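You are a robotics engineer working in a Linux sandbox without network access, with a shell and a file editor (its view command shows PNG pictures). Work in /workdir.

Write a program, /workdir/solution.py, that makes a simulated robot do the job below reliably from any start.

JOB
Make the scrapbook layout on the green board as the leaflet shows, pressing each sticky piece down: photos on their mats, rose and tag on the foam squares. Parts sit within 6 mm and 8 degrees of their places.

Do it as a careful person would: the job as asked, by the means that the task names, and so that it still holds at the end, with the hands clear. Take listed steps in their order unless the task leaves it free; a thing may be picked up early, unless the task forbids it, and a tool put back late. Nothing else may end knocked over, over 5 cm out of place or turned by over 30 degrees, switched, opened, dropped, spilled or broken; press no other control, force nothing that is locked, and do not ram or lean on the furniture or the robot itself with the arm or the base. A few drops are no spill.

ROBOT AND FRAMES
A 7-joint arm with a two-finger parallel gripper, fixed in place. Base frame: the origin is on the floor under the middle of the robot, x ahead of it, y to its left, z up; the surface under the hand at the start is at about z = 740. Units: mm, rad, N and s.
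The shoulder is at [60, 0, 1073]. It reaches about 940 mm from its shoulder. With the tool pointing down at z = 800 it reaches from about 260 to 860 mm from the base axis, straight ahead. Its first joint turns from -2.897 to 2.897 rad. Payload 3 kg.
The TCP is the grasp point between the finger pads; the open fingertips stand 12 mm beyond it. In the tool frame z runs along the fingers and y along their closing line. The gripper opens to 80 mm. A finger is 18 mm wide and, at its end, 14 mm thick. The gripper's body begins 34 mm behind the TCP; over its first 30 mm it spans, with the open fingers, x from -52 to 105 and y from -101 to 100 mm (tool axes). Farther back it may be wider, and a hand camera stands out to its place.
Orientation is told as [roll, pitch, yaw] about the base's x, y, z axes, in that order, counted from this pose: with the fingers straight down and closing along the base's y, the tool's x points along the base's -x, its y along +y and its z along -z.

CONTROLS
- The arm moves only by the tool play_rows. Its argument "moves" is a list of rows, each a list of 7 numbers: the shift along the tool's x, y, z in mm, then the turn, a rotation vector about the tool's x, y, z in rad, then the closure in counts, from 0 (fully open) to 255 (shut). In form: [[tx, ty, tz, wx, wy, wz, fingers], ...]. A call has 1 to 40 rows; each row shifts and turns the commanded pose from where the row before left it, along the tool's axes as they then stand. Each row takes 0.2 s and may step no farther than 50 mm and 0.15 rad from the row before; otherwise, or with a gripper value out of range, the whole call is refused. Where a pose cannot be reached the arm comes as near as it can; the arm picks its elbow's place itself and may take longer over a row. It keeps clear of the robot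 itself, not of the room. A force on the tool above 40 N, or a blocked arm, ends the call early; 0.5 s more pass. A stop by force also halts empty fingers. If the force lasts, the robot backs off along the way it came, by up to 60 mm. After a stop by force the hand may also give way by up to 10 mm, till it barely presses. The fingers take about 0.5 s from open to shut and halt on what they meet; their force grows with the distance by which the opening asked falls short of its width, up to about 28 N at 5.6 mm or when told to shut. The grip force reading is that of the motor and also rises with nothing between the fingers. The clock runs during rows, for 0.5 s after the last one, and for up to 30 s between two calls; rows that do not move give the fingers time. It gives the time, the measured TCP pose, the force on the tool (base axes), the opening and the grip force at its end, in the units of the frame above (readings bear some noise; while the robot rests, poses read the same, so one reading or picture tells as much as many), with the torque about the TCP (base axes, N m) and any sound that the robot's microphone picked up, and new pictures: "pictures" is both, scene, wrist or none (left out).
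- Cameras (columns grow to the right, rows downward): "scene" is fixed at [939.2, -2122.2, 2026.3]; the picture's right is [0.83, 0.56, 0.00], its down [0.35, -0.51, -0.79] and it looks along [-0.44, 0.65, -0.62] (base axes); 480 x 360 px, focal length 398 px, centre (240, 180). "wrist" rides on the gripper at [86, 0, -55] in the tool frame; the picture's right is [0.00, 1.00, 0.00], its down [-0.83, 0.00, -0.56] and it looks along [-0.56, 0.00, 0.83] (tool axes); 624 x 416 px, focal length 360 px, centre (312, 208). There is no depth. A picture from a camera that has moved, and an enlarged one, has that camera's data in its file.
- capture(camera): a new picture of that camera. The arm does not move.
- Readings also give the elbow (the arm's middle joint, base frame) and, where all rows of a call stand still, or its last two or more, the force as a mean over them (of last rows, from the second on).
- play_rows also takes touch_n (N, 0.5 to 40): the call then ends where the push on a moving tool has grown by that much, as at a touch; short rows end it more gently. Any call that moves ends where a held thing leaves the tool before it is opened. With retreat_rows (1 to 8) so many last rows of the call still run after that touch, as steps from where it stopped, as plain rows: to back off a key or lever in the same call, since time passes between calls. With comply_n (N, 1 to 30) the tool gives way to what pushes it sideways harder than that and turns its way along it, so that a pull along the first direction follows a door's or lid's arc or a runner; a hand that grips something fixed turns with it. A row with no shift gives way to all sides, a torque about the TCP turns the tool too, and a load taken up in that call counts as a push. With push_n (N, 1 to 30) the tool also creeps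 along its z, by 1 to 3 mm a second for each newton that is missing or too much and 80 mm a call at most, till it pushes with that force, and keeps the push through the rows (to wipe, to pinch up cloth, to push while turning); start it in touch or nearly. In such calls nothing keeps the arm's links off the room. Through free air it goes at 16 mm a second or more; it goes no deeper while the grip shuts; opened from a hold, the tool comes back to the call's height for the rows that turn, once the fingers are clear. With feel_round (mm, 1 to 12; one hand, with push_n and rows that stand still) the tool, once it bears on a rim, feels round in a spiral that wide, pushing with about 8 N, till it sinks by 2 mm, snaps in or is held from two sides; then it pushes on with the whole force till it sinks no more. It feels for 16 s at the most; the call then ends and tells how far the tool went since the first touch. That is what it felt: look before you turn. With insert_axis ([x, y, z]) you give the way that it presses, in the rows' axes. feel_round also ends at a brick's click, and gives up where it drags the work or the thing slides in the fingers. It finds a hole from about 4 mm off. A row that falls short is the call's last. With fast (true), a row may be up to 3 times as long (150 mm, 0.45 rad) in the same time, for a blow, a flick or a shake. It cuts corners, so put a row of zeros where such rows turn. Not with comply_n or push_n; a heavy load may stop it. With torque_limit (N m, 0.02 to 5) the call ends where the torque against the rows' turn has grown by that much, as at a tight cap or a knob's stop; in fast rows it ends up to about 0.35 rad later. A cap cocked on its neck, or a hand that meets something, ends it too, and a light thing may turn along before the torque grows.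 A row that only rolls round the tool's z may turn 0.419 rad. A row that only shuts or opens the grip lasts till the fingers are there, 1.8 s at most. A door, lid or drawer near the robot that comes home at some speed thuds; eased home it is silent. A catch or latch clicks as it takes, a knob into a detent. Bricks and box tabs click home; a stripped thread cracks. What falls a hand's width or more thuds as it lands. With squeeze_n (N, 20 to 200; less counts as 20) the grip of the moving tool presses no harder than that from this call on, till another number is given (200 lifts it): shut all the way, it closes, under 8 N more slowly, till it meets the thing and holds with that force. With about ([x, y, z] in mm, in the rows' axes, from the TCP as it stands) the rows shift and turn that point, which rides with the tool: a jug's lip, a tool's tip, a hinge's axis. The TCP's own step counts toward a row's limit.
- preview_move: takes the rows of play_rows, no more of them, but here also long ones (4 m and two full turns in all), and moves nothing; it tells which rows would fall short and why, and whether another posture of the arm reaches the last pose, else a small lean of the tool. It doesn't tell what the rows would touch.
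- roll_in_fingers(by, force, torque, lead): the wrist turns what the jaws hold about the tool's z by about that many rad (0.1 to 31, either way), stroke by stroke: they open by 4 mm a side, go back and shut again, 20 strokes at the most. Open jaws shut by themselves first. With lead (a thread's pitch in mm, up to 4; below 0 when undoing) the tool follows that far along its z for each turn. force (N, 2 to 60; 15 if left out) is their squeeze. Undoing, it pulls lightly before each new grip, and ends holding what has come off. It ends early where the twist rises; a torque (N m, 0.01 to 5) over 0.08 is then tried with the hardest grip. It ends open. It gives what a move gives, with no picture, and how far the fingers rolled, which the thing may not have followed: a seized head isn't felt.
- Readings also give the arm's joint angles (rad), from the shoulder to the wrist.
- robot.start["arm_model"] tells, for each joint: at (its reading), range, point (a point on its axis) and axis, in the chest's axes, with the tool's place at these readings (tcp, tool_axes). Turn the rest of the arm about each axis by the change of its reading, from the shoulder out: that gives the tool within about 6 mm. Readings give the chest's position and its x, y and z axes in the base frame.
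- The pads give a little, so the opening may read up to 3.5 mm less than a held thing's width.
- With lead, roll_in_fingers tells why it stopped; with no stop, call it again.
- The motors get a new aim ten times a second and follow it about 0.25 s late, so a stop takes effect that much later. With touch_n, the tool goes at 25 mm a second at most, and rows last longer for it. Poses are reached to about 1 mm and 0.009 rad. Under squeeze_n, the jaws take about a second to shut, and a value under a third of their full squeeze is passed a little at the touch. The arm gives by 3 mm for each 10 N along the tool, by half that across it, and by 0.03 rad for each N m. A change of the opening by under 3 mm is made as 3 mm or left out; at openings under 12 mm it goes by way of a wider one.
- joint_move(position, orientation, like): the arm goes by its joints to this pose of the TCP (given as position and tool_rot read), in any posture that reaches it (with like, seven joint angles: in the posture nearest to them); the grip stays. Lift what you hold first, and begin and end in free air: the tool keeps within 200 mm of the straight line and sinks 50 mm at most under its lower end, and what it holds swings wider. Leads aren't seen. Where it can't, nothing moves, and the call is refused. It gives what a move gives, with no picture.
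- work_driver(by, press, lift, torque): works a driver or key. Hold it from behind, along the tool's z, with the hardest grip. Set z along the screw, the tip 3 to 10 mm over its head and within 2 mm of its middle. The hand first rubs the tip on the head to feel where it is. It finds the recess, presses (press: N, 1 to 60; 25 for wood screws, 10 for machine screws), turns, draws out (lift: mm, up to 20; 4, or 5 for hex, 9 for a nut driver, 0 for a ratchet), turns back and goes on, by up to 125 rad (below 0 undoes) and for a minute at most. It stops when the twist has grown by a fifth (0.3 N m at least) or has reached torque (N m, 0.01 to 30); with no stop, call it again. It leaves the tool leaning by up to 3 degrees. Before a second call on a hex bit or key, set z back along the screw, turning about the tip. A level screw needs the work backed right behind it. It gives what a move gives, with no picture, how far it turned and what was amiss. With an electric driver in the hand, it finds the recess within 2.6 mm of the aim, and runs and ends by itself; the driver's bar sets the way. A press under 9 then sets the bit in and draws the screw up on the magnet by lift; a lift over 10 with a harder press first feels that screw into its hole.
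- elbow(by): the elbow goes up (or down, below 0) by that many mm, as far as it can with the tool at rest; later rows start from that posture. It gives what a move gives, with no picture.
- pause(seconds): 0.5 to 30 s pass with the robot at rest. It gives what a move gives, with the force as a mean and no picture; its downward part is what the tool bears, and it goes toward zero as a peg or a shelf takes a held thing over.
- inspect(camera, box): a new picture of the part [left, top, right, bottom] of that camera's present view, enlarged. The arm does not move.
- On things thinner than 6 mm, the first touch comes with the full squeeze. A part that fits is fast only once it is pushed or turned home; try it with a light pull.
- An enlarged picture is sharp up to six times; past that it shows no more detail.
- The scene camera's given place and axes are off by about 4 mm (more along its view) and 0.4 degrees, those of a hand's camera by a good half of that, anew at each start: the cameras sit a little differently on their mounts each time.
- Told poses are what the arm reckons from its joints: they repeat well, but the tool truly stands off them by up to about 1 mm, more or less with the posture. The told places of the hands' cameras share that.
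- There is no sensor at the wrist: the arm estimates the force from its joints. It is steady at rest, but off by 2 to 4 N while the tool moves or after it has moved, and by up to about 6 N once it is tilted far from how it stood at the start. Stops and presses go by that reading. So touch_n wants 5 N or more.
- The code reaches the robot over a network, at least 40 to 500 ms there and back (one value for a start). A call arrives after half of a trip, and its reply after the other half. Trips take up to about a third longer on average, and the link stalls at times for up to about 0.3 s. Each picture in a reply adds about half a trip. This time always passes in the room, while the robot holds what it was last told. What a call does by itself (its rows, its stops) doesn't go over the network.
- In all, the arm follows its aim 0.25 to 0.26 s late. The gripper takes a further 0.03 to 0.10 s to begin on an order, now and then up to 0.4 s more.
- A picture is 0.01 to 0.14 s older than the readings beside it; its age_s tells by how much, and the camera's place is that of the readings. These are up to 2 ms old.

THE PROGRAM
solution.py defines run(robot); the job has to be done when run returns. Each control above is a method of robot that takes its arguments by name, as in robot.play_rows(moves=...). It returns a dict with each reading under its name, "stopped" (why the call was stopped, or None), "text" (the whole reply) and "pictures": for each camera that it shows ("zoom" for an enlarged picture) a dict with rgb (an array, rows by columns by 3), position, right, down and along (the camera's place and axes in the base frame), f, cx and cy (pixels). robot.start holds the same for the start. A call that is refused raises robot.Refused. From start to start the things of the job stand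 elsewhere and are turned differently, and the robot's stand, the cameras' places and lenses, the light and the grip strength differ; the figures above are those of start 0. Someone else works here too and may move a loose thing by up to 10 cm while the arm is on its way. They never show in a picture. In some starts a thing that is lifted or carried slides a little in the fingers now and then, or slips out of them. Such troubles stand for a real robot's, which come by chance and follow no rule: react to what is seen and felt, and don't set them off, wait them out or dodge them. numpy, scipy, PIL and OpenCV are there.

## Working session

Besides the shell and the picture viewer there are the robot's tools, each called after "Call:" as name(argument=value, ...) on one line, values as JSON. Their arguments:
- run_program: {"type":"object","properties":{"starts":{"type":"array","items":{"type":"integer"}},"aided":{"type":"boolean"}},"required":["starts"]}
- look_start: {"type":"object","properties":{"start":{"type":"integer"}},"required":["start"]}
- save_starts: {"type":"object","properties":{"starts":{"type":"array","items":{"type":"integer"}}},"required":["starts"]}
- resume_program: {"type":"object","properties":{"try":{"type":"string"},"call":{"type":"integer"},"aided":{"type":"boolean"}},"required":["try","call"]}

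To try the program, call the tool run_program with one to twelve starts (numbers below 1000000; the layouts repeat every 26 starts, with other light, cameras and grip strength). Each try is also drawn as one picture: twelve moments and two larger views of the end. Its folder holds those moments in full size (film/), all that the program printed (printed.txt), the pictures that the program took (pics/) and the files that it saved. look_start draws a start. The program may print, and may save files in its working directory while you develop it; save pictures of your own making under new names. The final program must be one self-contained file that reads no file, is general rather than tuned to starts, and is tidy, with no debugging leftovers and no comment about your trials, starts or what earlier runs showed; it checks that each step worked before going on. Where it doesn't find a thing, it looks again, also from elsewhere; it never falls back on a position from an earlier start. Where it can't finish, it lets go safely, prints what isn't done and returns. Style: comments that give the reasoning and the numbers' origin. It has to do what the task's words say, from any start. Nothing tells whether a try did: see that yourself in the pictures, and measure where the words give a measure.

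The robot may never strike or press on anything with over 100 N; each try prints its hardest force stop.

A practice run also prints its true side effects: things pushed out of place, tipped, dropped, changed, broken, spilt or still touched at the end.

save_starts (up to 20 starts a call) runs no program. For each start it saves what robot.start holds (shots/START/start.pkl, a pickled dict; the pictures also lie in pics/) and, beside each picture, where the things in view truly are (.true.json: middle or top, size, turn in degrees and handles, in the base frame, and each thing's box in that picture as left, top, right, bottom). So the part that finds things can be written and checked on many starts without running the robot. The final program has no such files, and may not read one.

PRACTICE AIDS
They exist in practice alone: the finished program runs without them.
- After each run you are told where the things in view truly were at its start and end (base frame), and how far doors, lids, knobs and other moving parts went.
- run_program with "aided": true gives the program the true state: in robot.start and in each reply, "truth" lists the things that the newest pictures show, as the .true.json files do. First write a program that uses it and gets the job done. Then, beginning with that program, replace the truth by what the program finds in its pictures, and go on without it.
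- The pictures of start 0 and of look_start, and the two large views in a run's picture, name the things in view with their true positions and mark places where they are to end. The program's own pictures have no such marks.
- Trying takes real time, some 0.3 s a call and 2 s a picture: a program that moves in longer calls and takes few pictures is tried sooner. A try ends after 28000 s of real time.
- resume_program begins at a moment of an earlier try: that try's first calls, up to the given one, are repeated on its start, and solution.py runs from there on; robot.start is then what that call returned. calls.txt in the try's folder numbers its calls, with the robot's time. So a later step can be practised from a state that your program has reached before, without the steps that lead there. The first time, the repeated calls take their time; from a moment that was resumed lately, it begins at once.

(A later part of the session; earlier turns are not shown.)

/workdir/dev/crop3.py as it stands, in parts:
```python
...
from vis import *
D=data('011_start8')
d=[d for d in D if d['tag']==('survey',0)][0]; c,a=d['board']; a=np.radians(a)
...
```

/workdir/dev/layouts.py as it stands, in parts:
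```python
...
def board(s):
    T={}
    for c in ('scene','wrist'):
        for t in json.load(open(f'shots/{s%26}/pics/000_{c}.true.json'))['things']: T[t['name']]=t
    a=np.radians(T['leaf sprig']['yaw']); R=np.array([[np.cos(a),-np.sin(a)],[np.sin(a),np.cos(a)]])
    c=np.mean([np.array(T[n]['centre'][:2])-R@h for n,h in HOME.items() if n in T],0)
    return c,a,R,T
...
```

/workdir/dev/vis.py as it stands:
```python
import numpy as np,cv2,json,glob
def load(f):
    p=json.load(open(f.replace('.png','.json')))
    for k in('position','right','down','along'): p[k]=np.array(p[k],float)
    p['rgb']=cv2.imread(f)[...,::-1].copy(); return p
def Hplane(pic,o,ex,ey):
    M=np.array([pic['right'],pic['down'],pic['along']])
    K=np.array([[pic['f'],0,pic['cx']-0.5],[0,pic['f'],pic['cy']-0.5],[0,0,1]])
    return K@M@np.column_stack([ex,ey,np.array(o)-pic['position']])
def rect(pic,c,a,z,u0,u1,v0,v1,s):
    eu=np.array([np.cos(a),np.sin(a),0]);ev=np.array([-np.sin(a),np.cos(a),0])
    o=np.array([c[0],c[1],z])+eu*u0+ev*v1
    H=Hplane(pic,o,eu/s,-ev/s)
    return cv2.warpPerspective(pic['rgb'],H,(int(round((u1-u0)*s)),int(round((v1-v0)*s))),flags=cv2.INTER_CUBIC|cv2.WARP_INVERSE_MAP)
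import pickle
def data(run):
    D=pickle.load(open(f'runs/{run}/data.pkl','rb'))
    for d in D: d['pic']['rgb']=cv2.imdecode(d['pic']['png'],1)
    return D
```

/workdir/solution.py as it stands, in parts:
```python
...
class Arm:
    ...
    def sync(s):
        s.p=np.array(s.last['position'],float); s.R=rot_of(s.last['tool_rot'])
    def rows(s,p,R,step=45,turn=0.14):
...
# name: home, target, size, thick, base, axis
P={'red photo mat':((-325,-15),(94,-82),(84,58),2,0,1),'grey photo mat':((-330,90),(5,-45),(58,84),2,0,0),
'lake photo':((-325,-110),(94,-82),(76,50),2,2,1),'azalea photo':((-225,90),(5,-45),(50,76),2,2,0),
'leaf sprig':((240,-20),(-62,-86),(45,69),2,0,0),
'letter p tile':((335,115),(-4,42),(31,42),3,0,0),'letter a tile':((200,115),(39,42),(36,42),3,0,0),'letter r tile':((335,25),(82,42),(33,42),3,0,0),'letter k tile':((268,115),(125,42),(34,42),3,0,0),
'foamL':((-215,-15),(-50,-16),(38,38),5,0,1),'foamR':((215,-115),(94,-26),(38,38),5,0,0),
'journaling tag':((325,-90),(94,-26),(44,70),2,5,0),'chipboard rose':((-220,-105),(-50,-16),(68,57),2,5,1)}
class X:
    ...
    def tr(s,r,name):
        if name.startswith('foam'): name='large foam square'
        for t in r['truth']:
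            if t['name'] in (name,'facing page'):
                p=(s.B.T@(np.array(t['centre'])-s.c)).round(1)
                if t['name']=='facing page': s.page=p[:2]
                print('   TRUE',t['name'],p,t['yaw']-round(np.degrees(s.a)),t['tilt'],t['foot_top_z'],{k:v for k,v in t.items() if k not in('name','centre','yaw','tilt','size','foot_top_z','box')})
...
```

View /workdir/pics/avg_a.png

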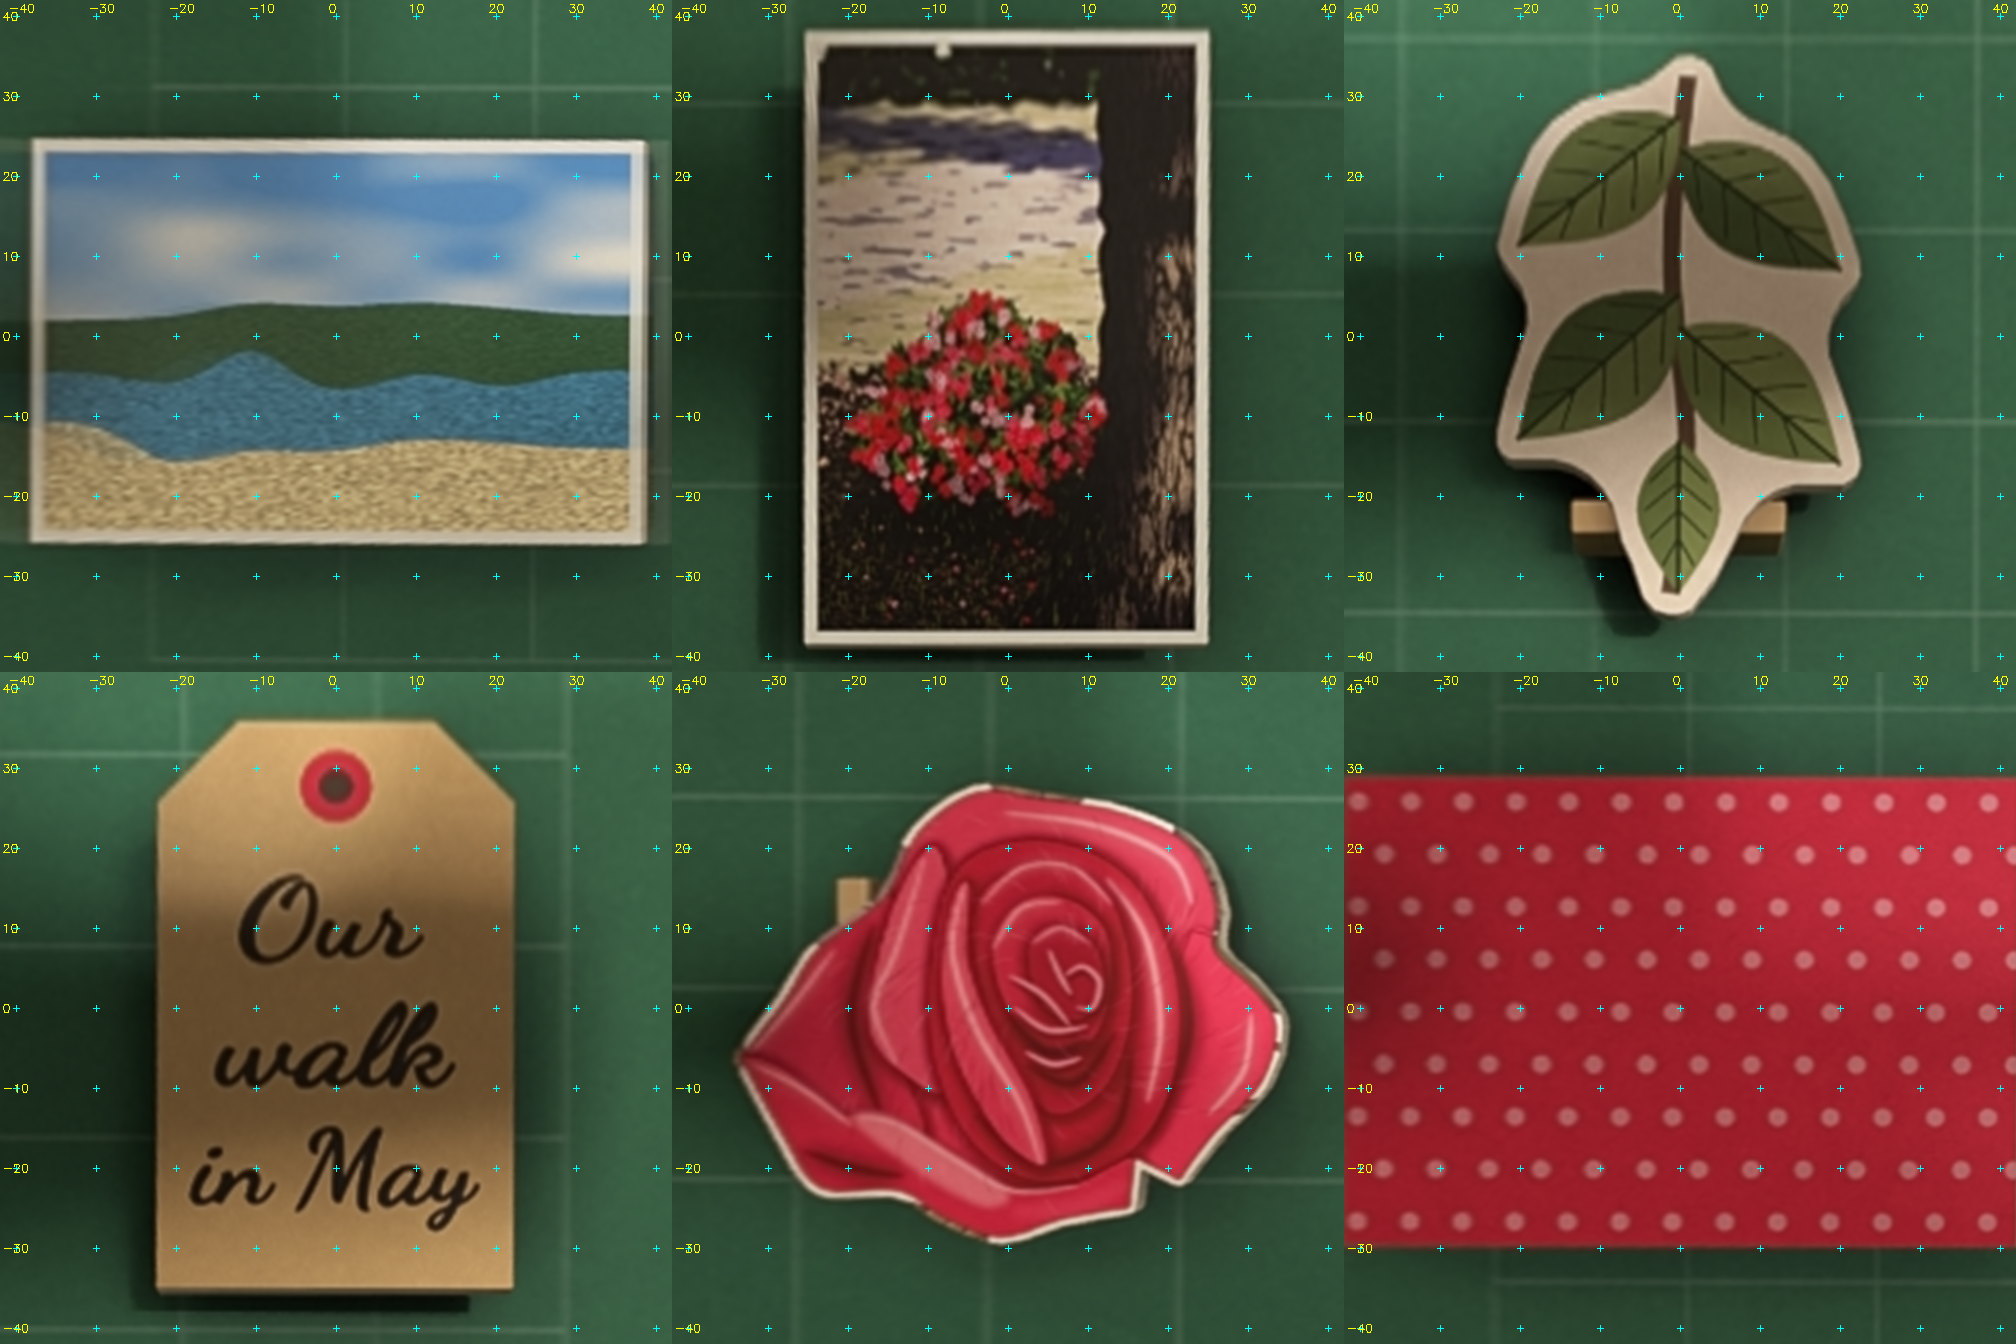

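View /workdir/pics/avg_b.png

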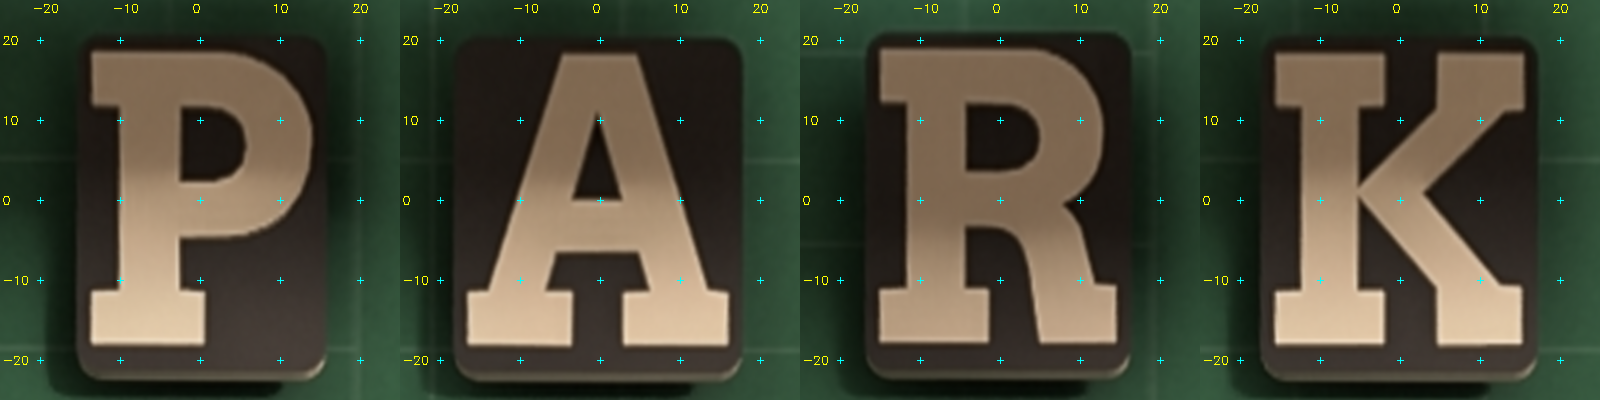

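```bash
cd /workdir
cat > dev/p1_model.py <<'E'
"""Make the scrapbook layout: find each piece, lay it on its place, check it, press it down.

Lengths are mm, angles rad. A pose is a 4 x 4 matrix in the base frame; a flat thing's own frame
lies in the middle of its top face, x to its right and y to its top as one reads it.
"""
import cv2
import numpy as np
from scipy.spatial.transform import Rotation

# ------------------------------------------------------------------------------------------------
# The kit: what the page and the pieces look like, and where the leaflet puts them
# ------------------------------------------------------------------------------------------------

# RGB of the kit's prints in full light, in a picture balanced on the green board.
COLOURS = dict(board=(57, 94, 68), paper=(215, 192, 165), white=(205, 188, 170),
               black=(48, 42, 40), grey=(125, 120, 116), red=(205, 48, 66), kraft=(205, 162, 105),
               cream=(215, 188, 155), sky=(120, 150, 182), wood=(58, 84, 50), water=(72, 124, 156),
               sand=(185, 162, 115), lawn=(190, 170, 140), bush=(135, 58, 52), leaf=(92, 104, 54),
               ink=(120, 108, 95))
PROBE = 1.0  # an edge is judged by the colours this far to either side of it


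def shade(rgb):
    """Log brightness, log red/green and log blue/green. Shadow and exposure only add to the
    first, a colour cast only adds to the others; the 10 counts keep dark grain small."""
    r, g, b = np.moveaxis(np.log(np.asarray(rgb, np.float32) + 10), -1, 0)
    return np.stack([(r + g + b) / 3, r - g, b - g], -1)


def polygon(text):
    return np.array([pair.split(',') for pair in text.split()], float)


def box(width, height, x=0.0, y=0.0, corner=0.0):
    """A rectangle, anticlockwise, with its corners cut off by `corner`."""
    w, h = width / 2, height / 2
    side = np.array([(w, corner - h), (w, h - corner), (w - corner, h), (corner - w, h)])
    return np.vstack([side, -side]) + (x, y)


def oval(width, height, x, y):
    a = np.arange(12) * np.pi / 6
    return np.c_[x + width / 2 * np.cos(a), y + height / 2 * np.sin(a)]


def along(shape, step):
    """Evenly spaced points round a polygon, and their outward normals."""
    sides = np.roll(shape, -1, 0) - shape
    lengths = np.linalg.norm(sides, axis=1)
    ends = np.cumsum(lengths)
    at = np.arange(step / 2, ends[-1], step)
    i = np.searchsorted(ends, at)
    tangents = sides[i] / lengths[i, None]
    sense = np.sign(cv2.contourArea(shape.astype(np.float32), oriented=True))
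    return (shape[i] + tangents * (at - ends[i] + lengths[i])[:, None],
            sense * np.c_[tangents[:, 1], -tangents[:, 0]])


class Sketch:
    """A flat thing drawn as coloured polygons, and the sample points by which it is recognised.

    layers: (colour, polygon) in painting order, the first being the outline.
    turns:  in how many ways round it looks alike.
    lines:  thin printed lines, as points and normals.
    """
    SCALE = 4  # pixels per mm of the painted sketch

    def __init__(self, thick, layers, turns=1, lines=None):
        self.thick, self.turns, self.outline = thick, turns, layers[0][1]
        self.size = np.ptp(self.outline, axis=0)
        self.is_blank = len(layers) == 1 and layers[0][0] == 'white'
        self.palette = shade([COLOURS[colour] for colour, _ in layers])
        self.paint = np.full(((self.size[::-1] + 2) * self.SCALE).astype(int), -1, np.int16)
        for i, (_, shape) in enumerate(layers):
            corners = np.round((shape + self.size / 2 + 1) * self.SCALE - 0.5).astype(np.int32)
            cv2.fillPoly(self.paint, [corners], i)
        step = max(3.0, self.size.max() / 50)

        # Spots well inside one colour, about a dozen across.
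        grid = np.stack(np.meshgrid(*[np.linspace(-s, s, 13) * 0.46 for s in self.size]), -1)
        grid = grid.reshape(-1, 2)
        layer = self.layer_at(grid)
        plain = np.all([self.layer_at(grid + d) == layer for d in oval(2.4, 2.4, 0, 0)], 0)
        self.spots, self.spot_layers = grid[plain & (layer >= 0)], layer[plain & (layer >= 0)]

        # Pairs of points across the printed edges, with the step in colour between them.
        self.rim, self.rim_normals = along(self.outline, step)
        firsts, seconds, steps = [np.zeros((0, 2))], [np.zeros((0, 2))], [np.zeros((0, 3))]
        for _, shape in layers[1:]:
            points, normals = along(shape, step)
            inner, outer = points - PROBE * normals, points + PROBE * normals
            i, o = self.layer_at(inner), self.layer_at(outer)
            change = self.palette[i] - self.palette[o]
            keep = (i >= 0) & (o >= 0) & (np.linalg.norm(change, axis=1) > 0.3)
            firsts.append(inner[keep]), seconds.append(outer[keep]), steps.append(change[keep])
        for points, normals in lines or ():
            for side in (-1.2, 1.2):
                firsts.append(points), seconds.append(points + side * PROBE * normals)
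                steps.append(np.tile(shade(COLOURS['ink']) - self.palette[0], (len(points), 1)))
        self.pairs = np.vstack(firsts), np.vstack(seconds)
        self.steps = np.vstack(steps).astype(np.float32)

    def layer_at(self, points):
        """The uppermost layer at these points of the thing's own frame; -1 beside the thing."""
        pixel = np.floor((points + self.size / 2 + 1) * self.SCALE).astype(int)
        pixel = np.clip(pixel, 0, np.array(self.paint.shape[::-1]) - 1)
        return self.paint[pixel[..., 1], pixel[..., 0]]


def tile(width, glyph, counter=None):
    layers = [('black', box(width, 42, corner=2)), ('cream', polygon(glyph))]
    return Sketch(3, layers + ([('black', polygon(counter))] if counter else []))


# Sizes and drawings were measured in close pictures of the kit, rectified to its plane.
RED_MAT = Sketch(2, [('red', box(84, 58))], turns=2)
GREY_MAT = Sketch(2, [('grey', box(58, 84))], turns=2)
FOAM = Sketch(5, [('white', box(38, 38))], turns=4)
LAKE = Sketch(2, [
    ('white', box(76, 50)), ('sky', box(72.8, 46.8)),
    ('wood', polygon('-36.4,2.6 -21,3.2 -11,4.6 12,4.8 36.4,3.2 36.4,-9 -36.4,-9')),
    ('water', polygon('-36.4,-4 -21,-5 -11,-1.2 0,-6 10,-4.2 20,-5.4 36.4,-4 36.4,-18 -36.4,-18')),
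    ('sand', polygon('-36.4,-10 -29,-11 -21,-15 11,-12.4 36.4,-13.4 36.4,-23.4 -36.4,-23.4'))])
AZALEA = Sketch(2, [
    ('white', box(50, 76)), ('black', box(46.8, 72.8)),
    ('lawn', polygon('-23.4,22.5 11.6,20 11.6,-4 -23.4,-4')),
    ('bush', polygon('-3,5 6,1 12,-9 5,-21 -13,-21 -20,-12 -14,-2'))])
SPRIG = Sketch(2, [
    ('white', polygon('1,34.5 4,33 7,27.5 15,23 19,18.5 22.5,9 22.5,6.5 19,2 19,-3.5 22.5,-15.5 '
                      '21,-18.5 13.5,-18.5 9,-22 2.5,-33.5 -1,-34.5 -4,-32.5 -9.5,-19 -14,-16 '
                      '-21,-15.5 -22.5,-12.5 -19,1 -19.5,5 -22.5,10.5 -19.5,21 -12.5,29 -4.5,31.5')),
    ('leaf', polygon('-20,11.5 -15,22 -8,27.5 0,27 -2.5,18 -9,13')),
    ('leaf', polygon('0.5,23 8,24 15,19.5 20.5,8 8,9.5 2.5,15')),
    ('leaf', polygon('-20,-13 -15,-1 -8,4.5 0,5 -2,-5 -9,-10.5')),
    ('leaf', polygon('0,0.5 7,1.5 15,-3.5 20.5,-16.5 8,-14 2,-8.5')),
    ('leaf', polygon('0.5,-13.5 4,-18 5,-23 0,-32 -5,-23 -4,-17'))])
TAG = Sketch(2, [('kraft', polygon('-22,-35 22,-35 22,25 12,35 -12,35 -22,25')),
                 ('red', oval(9, 9, 0, 27.2)), ('black', oval(4.4, 4.4, 0, 27.2))])
ROSE = Sketch(2, [
    ('red', polygon('-3,28.5 9,27 21,23 25.5,18.5 27,13 27,8.5 33,2.5 34,-1.5 32,-8.5 21.5,-21 '
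                    '17,-19.5 16,-24.5 -1.5,-28.5 -7.5,-26.5 -14.5,-23 -25,-22.5 -34,-5.5 -25,8 '
                    '-17,14 -13,22 -8,26.5'))])
LETTER_P = tile(31, '-13.5,18.5 5,18.5 11,15.5 14,8 11.5,-0.5 4,-4.5 -2.5,-4.5 -2.5,-11 0.5,-11 '
                    '0.5,-18 -13.5,-18 -13.5,-11 -10,-11 -10,12 -13.5,12',
                '-2.5,12 3,11.5 6,7 3,2.5 -2.5,2.5')
LETTER_A = tile(36, '-4.7,18.5 4.7,18.5 13.7,-11 16.3,-11 16.3,-18 3,-18 3,-11 6.5,-11 5,-6.5 '
                    '-5,-6.5 -6.5,-11 -3,-11 -3,-18 -16.3,-18 -16.3,-11 -13.7,-11',
                '0,11 3.2,0 -3.2,0')
LETTER_R = tile(33, '-14.7,18.5 5,18.5 11,15 13,8.5 12,2.5 8.5,-1 10.5,-4 12,-11 14.7,-11 14.7,-18 '
                    '5.5,-18 3.5,-7 0.5,-4 -4,-3.5 -4,-11 -1,-11 -1,-18 -14.7,-18 -14.7,-11 '
                    '-11.3,-11 -11.3,12 -14.7,12', '-4,12 2.5,11.5 5.3,7.5 2.5,3.5 -4,3.2')
LETTER_K = tile(34, '-15.5,18.5 -2,18.5 -2,11.7 -5.2,11.7 -5.2,1.5 4.7,11.5 4.7,18.5 15.5,18.5 '
                    '15.5,11 13,11 3,1 12.7,-11 15.5,-11 15.5,-18 4.7,-18 4.7,-11 -5.2,0.8 '
                    '-5.2,-11 -2,-11 -2,-18 -15.5,-18 -15.5,-11 -12.3,-11 -12.3,11.7 -15.5,11.7')

# The leaflet's steps in their order: name, sketch, place on the page, and what it goes on.
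# All pieces stand upright. The page has the outlines printed for those that go straight on it.
LAYOUT = [('red mat', RED_MAT, (94, -82), None),
          ('grey mat', GREY_MAT, (5, -45), None),
          ('lake photo', LAKE, (94, -82), 'red mat'),
          ('azalea photo', AZALEA, (5, -45), 'grey mat'),
          ('leaf sprig', SPRIG, (-62, -86), None),
          ('letter P', LETTER_P, (-4, 42), None),
          ('letter A', LETTER_A, (39, 42), None),
          ('letter R', LETTER_R, (82, 42), None),
          ('letter K', LETTER_K, (125, 42), None),
          ('left foam square', FOAM, (-50, -16), None),
          ('right foam square', FOAM, (94, -26), None),
          ('tag', TAG, (94, -26), 'right foam square'),
          ('rose', ROSE, (-50, -16), 'left foam square')]


def page_sketch():
    """The 305 mm page: blackboard, stripes, scalloped foot, and lines 1.5 mm round the places."""
    layers = [('paper', box(305, 305)), ('black', box(305, 45.7, 0, 129.65)),
              ('black', box(305, 19, 0, -143))]
    layers += [('red', box(27.6, 32.7, -118.2 + 63.4 * i, 90.4)) for i in range(5)]
    layers += [('paper', oval(24.4, 13.4, -139.7 + 25.4 * i, -132.5)) for i in range(12)]
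    rims = [(along(sketch.outline, 7), place) for _, sketch, place, on in LAYOUT if on is None]
    return Sketch(1.5, layers, lines=[(p + 1.5 * n + place, n) for (p, n), place in rims])


PAGE = page_sketch()
E
cat > dev/p2_vision.py <<'E'

# ------------------------------------------------------------------------------------------------
# Geometry
# ------------------------------------------------------------------------------------------------

FINGERS_DOWN = np.diag([-1.0, 1.0, -1.0])  # the tool's axes where roll, pitch and yaw read zero
TIP = 12.2  # the fingertips stand this far beyond the TCP


def pose_at(x=0.0, y=0.0, z=0.0, yaw=0.0):
    c, s = np.cos(yaw), np.sin(yaw)
    return np.array([[c, -s, 0, x], [s, c, 0, y], [0, 0, 1, z], [0, 0, 0, 1.0]])


def motions(twists):
    """Poses from rows of a shift and a rotation vector."""
    twists = np.atleast_2d(twists)
    poses = np.tile(np.eye(4), (len(twists), 1, 1))
    poses[:, :3, :3] = Rotation.from_rotvec(twists[:, 3:]).as_matrix()
    poses[:, :3, 3] = twists[:, :3]
    return poses


def lift(points, z=0.0):
    return np.c_[points, np.full(len(points), z)]


def carry(pose, points):
    return np.asarray(points) @ pose[:3, :3].T + pose[:3, 3]


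def yaw_of(pose):
    return np.arctan2(pose[1, 0], pose[0, 0])


def tilt_of(pose):
    return np.arccos(min(1.0, abs(pose[2, 2])))


def wrap(angle, period=2 * np.pi):
    return (angle + period / 2) % period - period / 2


def apart(a, b):
    return np.linalg.norm(a[:2, 3] - b[:2, 3])


def tool_pose(reply):
    pose = pose_at(*reply['position'])
    pose[:3, :3] = Rotation.from_euler('xyz', reply['tool_rot']).as_matrix() @ FINGERS_DOWN
    return pose


# ------------------------------------------------------------------------------------------------
# Seeing: a sketch is laid over the pictures and moved till it agrees with them
# ------------------------------------------------------------------------------------------------

UNSEEN = 0.35  # what a hidden sample scores: as much as it would by chance
RANDOM = np.random.default_rng(0)


class View:
    """A wrist picture in log colours, with the fingers blanked out (NaN)."""

    def __init__(self, reply, tint=0.0, mount_error=(0, 0, 0)):
        picture = reply['pictures']['wrist']
        self.tool = tool_pose(reply)
        self.eye = np.array(picture['position']) + self.tool[:3, :3] @ mount_error
        axes = np.array([picture[k] for k in ('right', 'down', 'along')])
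        f = picture['f']
        lens = np.array([[f, 0, picture['cx'] - 0.5], [0, f, picture['cy'] - 0.5], [0, 0, 1]])
        self.camera = lens @ np.c_[axes, -axes @ self.eye]
        smooth = cv2.GaussianBlur(np.asarray(picture['rgb'], np.float32), (0, 0), 0.6)
        self.colours = shade(smooth) - np.float32(tint)
        # Blank foam has the paper's colour and shows only by its walls. A second copy without the
        # thin dark lines keeps a printed square from passing for it.
        closed = cv2.morphologyEx(smooth, cv2.MORPH_CLOSE, np.ones((5, 5), np.uint8))
        self.unlined = shade(closed) - np.float32(tint)
        # A finger and its link, as the camera sees them: across, outward of the pad, and along.
        finger = np.array([(x, y + reply['finger_gap'] / 2, z) for x in (-12, 12)
                           for y, z in ((-1, 14), (16, 14), (-1, -16), (30, -12), (48, -45))])
        for side in (1, -1):
            self.blank(carry(self.tool, finger * (1, side, 1)))

    def pixels(self, points):
        p = points @ self.camera[:, :3].T + self.camera[:, 3]
        return (p[..., :2] / np.maximum(p[..., 2:], 1.0)).astype(np.float32)

    def blank(self, corners):
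        """Hide what lies behind the convex body with these corners."""
        hull = cv2.convexHull(np.clip(self.pixels(corners), -3e4, 3e4)).astype(np.int32)
        mask = cv2.fillConvexPoly(np.zeros(self.colours.shape[:2], np.uint8), hull, 1)
        self.colours, self.unlined = (np.where(mask[..., None], np.float32(np.nan), image)
                                      for image in (self.colours, self.unlined))

    def sample(self, points, unlined=False):
        """The colours at an (n, m, 3) array of points."""
        return cv2.remap(self.unlined if unlined else self.colours, self.pixels(points), None,
                         cv2.INTER_LINEAR, borderValue=(np.nan,) * 3)


def likeness(seen, wanted):
    """How well colours agree, 0 to 1. The hand's shadow darkens a thing by up to 0.7 in log
    brightness, and strong hues fade in it, so both get room."""
    miss = seen - wanted
    dim = np.maximum(np.abs(miss[..., 0] + 0.2) - 0.4, 0) / 0.2
    room = 0.08 + 0.2 * np.hypot(wanted[..., 1], wanted[..., 2])
    return np.exp(-0.5 * (dim ** 2 + (miss[..., 1] ** 2 + miss[..., 2] ** 2) / room ** 2))


def contrast(step):
    """Whether there is an edge of any kind, 0 to 1; 0.12 is some four times the grain."""
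    power = (step ** 2).sum(-1)
    return power / (power + 0.12 ** 2)


def evidence(sketch, poses, views):
    """For each pose, how well each colour spot and each edge sample agrees; NaN where hidden."""
    spots, edges = [], []
    turn, shift = poses[:, :3, :3].transpose(0, 2, 1), poses[:, None, :3, 3]
    for view in views:
        def colours(points, z=0.0):
            return view.sample(lift(points, z) @ turn + shift, sketch.is_blank)

        spots.append(likeness(colours(sketch.spots), sketch.palette[sketch.spot_layers]))
        inner, outer = (sketch.rim + d * sketch.rim_normals for d in (-PROBE, PROBE))
        edges.append(contrast(colours(inner) - colours(outer)))
        # A wall that faces the camera shows a second edge at its foot.
        sight = carry(np.linalg.inv(poses[0]), view.eye) - lift(sketch.rim)
        wall = sketch.thick * (sight[:, :2] * sketch.rim_normals).sum(1) / sight[:, 2] > 0.8
        if wall.any():
            edges.append(contrast(colours(inner[wall], -sketch.thick)
                                  - colours(outer[wall], -sketch.thick)))
        if len(sketch.steps):
            step = colours(sketch.pairs[0]) - colours(sketch.pairs[1])
            agree = 2 * (step * sketch.steps).sum(-1) / (step ** 2 + sketch.steps ** 2).sum(-1)
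            edges.append(np.maximum(agree, 0))
    return np.hstack(spots), np.hstack(edges)


class Match:
    """A pose of a sketch, with the quality (0 to 1) and the share of what can be seen of it."""

    def __init__(self, sketch, pose, views):
        spots, edges = evidence(sketch, pose[None], views)
        self.pose = pose
        self.seen = np.isfinite(edges).mean() * len(views)
        self.colour, self.edge = (np.nansum(e) / (np.isfinite(e).sum() + 1) for e in (spots, edges))
        self.quality = np.sqrt(self.colour * self.edge)


def fit(sketch, pose, views, shift, turn, rise=0.0, tilt=0.0, rounds=12):
    """The best match near a pose, which may be off by about these amounts. A cloud of poses is
    drawn, and drawn again round its best eighth; that copes with clutter and hidden parts."""
    spread = np.array([shift, shift, rise, tilt, tilt, turn])
    mean, cloud, count = np.zeros(6), np.eye(6), 240 if tilt else 120
    for _ in range(rounds):
        tries = RANDOM.multivariate_normal(mean, cloud, count) * (spread > 0)
        tries[0] = mean
        spots, edges = evidence(sketch, pose @ motions(tries * spread), views)
        score = (np.nan_to_num(edges, nan=UNSEEN).mean(1)
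                 + 0.5 * np.nan_to_num(spots, nan=UNSEEN).mean(1) - 0.002 * (tries ** 2).sum(1))
        best = tries[np.argsort(-score)[:count // 8]]
        cloud = 0.3 * cloud + 0.7 * (best - mean).T @ (best - mean) / len(best)
        mean = best.mean(0)
    return Match(sketch, pose @ motions(mean * spread)[0], views)


def plan_view(views, frame, reach, cell, unlined=False):
    """The pictures merged on the plane of a pose, `reach` (x, y) to either side of its origin."""
    xs, ys = (np.arange(-r, r + cell, cell / 2) for r in reach)
    points = np.dstack([*np.meshgrid(xs, ys), np.zeros((len(ys), len(xs)))])
    layers = np.array([view.sample(carry(frame, points), unlined) for view in views])
    count = np.isfinite(layers).sum(0)
    merged = np.where(count, np.nansum(layers, 0) / np.maximum(count, 1), np.nan)
    return cv2.blur(merged.astype(np.float32), (1, 1))[::2, ::2], carry(frame, points[::2, ::2])


def search(sketch, views, frame, reach, keep=5):
    """Rough poses of a sketch anywhere on the plane of `frame`, at any turn, the best first."""
    cell = max(2.0, sketch.size.max() / 50)
    pad = int(np.linalg.norm(sketch.size) / 2 / cell) + 2
    plan, points = plan_view(views, frame, np.add(reach, pad * cell), cell, sketch.is_blank)
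    maps = [likeness(plan, colour) for colour in sketch.palette]
    ways = np.array([(1, 0), (1, 1), (0, 1), (-1, 1)])
    maps += [contrast(np.roll(plan, way[::-1], (0, 1)) - np.roll(plan, -way[::-1], (0, 1)))
             for way in ways]
    maps = np.nan_to_num(maps, nan=UNSEEN)
    rows, columns = np.array(plan.shape[:2]) - 2 * pad
    yaws = np.arange(0, 2 * np.pi / sketch.turns - 1e-6, np.pi / 24)
    scores = np.zeros((len(yaws), rows, columns), np.float32)
    for score, yaw in zip(scores, yaws):
        turn = pose_at(yaw=yaw)[:2, :2].T
        normals = sketch.rim_normals @ turn
        way = np.round(np.arctan2(normals[:, 1], normals[:, 0]) / (np.pi / 4)).astype(int) % 4
        for samples, layers in ((sketch.spots, sketch.spot_layers),
                                (sketch.rim, len(sketch.palette) + way)):
            for (x, y), layer in zip(np.round(samples @ turn / cell).astype(int) + pad, layers):
                score += maps[layer, y:y + rows, x:x + columns] / len(samples)
    found = []
    for _ in range(keep):
        k, y, x = np.unravel_index(scores.argmax(), scores.shape)
        found.append(pose_at(*points[y + pad, x + pad], yaw_of(frame) + yaws[k]))
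        alike = np.abs(wrap(yaws - yaws[k], 2 * np.pi / sketch.turns)) < 0.5
        scores[alike, max(0, y - 6):y + 7, max(0, x - 6):x + 7] = 0
    return found
E
cat > dev/tvlib.py <<'E'
import sys,time,pickle; sys.path.insert(0,'dev')
exec(open('dev/p1_model.py').read()); exec(open('dev/p2_vision.py').read())
from vis import data
np.set_printoptions(precision=2,suppress=True,linewidth=200)
SK={'red photo mat':RED_MAT,'grey photo mat':GREY_MAT,'lake photo':LAKE,'azalea photo':AZALEA,'leaf sprig':SPRIG,'letter p tile':LETTER_P,'letter a tile':LETTER_A,'letter r tile':LETTER_R,'letter k tile':LETTER_K,'foamL':FOAM,'foamR':FOAM,'journaling tag':TAG,'chipboard rose':ROSE,'facing page':PAGE}
def reply(d): return dict(pictures={'wrist':d['pic']},position=d['position'],tool_rot=d['tool_rot'],finger_gap=d['gap'])
def B(d): c,a=d['board']; return pose_at(c[0],c[1],0,np.radians(a))
def true(d,n):
    q=d['known'][n]; return B(d)@pose_at(q[0],q[1],747.5 if n=='facing page' else q[2]+SK[n].thick/2,np.radians(q[3]))
def err(m,T,sk):
    e=np.linalg.inv(T)@(m.pose if hasattr(m,'pose') else m); return np.array([*e[:3,3],np.degrees(wrap(yaw_of(e),2*np.pi/sk.turns)),np.degrees(tilt_of(e))])
def tint_of(D):
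    cs=[]
    for d in D[:3]:
        c=View(reply(d)).colours.reshape(-1,3); cs.append(c[(c[:,1]<-0.25)&(c[:,2]<-0.1)])
    return np.median(np.vstack(cs),0)-shade(COLOURS['board'])
def draw(d,view,items):
    im=d['pic']['rgb'].copy(); im[np.isnan(view.colours[...,0])]//=2
    im=cv2.resize(im,None,fx=2,fy=2)
    for sk,T,col in items:
        for p in view.pixels(carry(T,lift(np.vstack([sk.rim,(sk.pairs[0]+sk.pairs[1])/2])))): cv2.circle(im,(int(p[0]*2+1),int(p[1]*2+1)),1,col,-1)
    return im
E
cat > dev/tv1.py <<'E'
exec(open('dev/tvlib.py').read())
D=data('011_start8'); tint=tint_of(D); T={d['tag']:d for d in D}; ims=[]
for k,ns in [(('cal',1),['facing page']),(('over','letter k tile'),['letter k tile']),(('over','chipboard rose'),['chipboard rose']),(('set','foamR'),['foamR','lake photo','azalea photo'])]:
    d=T[k]; v=View(reply(d),tint); it=[]
    for n in ns:
        t0=time.time(); m=fit(SK[n],true(d,n),[v],2,0.02); print(k,n,err(m,true(d,n),SK[n]),round(m.colour,2),round(m.edge,2),round(m.seen,2),round(time.time()-t0,2)); it.append((SK[n],m.pose,(0,255,255)))
    ims.append(draw(d,v,it))
cv2.imwrite('pics/tv1.png',np.vstack([np.hstack(ims[:2]),np.hstack(ims[2:])])[...,::-1])
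E
python dev/tv1.py
```

```text
('cal', 1) facing page [ 0.25 -0.98  0.   -0.2   0.  ] 0.83 0.79 0.68 0.14
('over', 'letter k tile') letter k tile [-0.22  0.15  0.    1.07  0.  ] 0.53 0.92 0.7 0.03
('over', 'chipboard rose') chipboard rose [-1.73 -1.2   0.   -0.19  0.  ] 0.7 0.93 0.8 0.02
('set', 'foamR') foamR [-0.23 -0.59  0.    0.21  0.  ] 0.84 0.69 1.0 0.02
('set', 'foamR') lake photo [-0.64 -0.48  0.    0.58  0.  ] 0.76 0.95 0.73 0.05
('set', 'foamR') azalea photo [-0.68 -0.44  0.   -0.09  0.  ] 0.46 0.86 0.89 0.04
```

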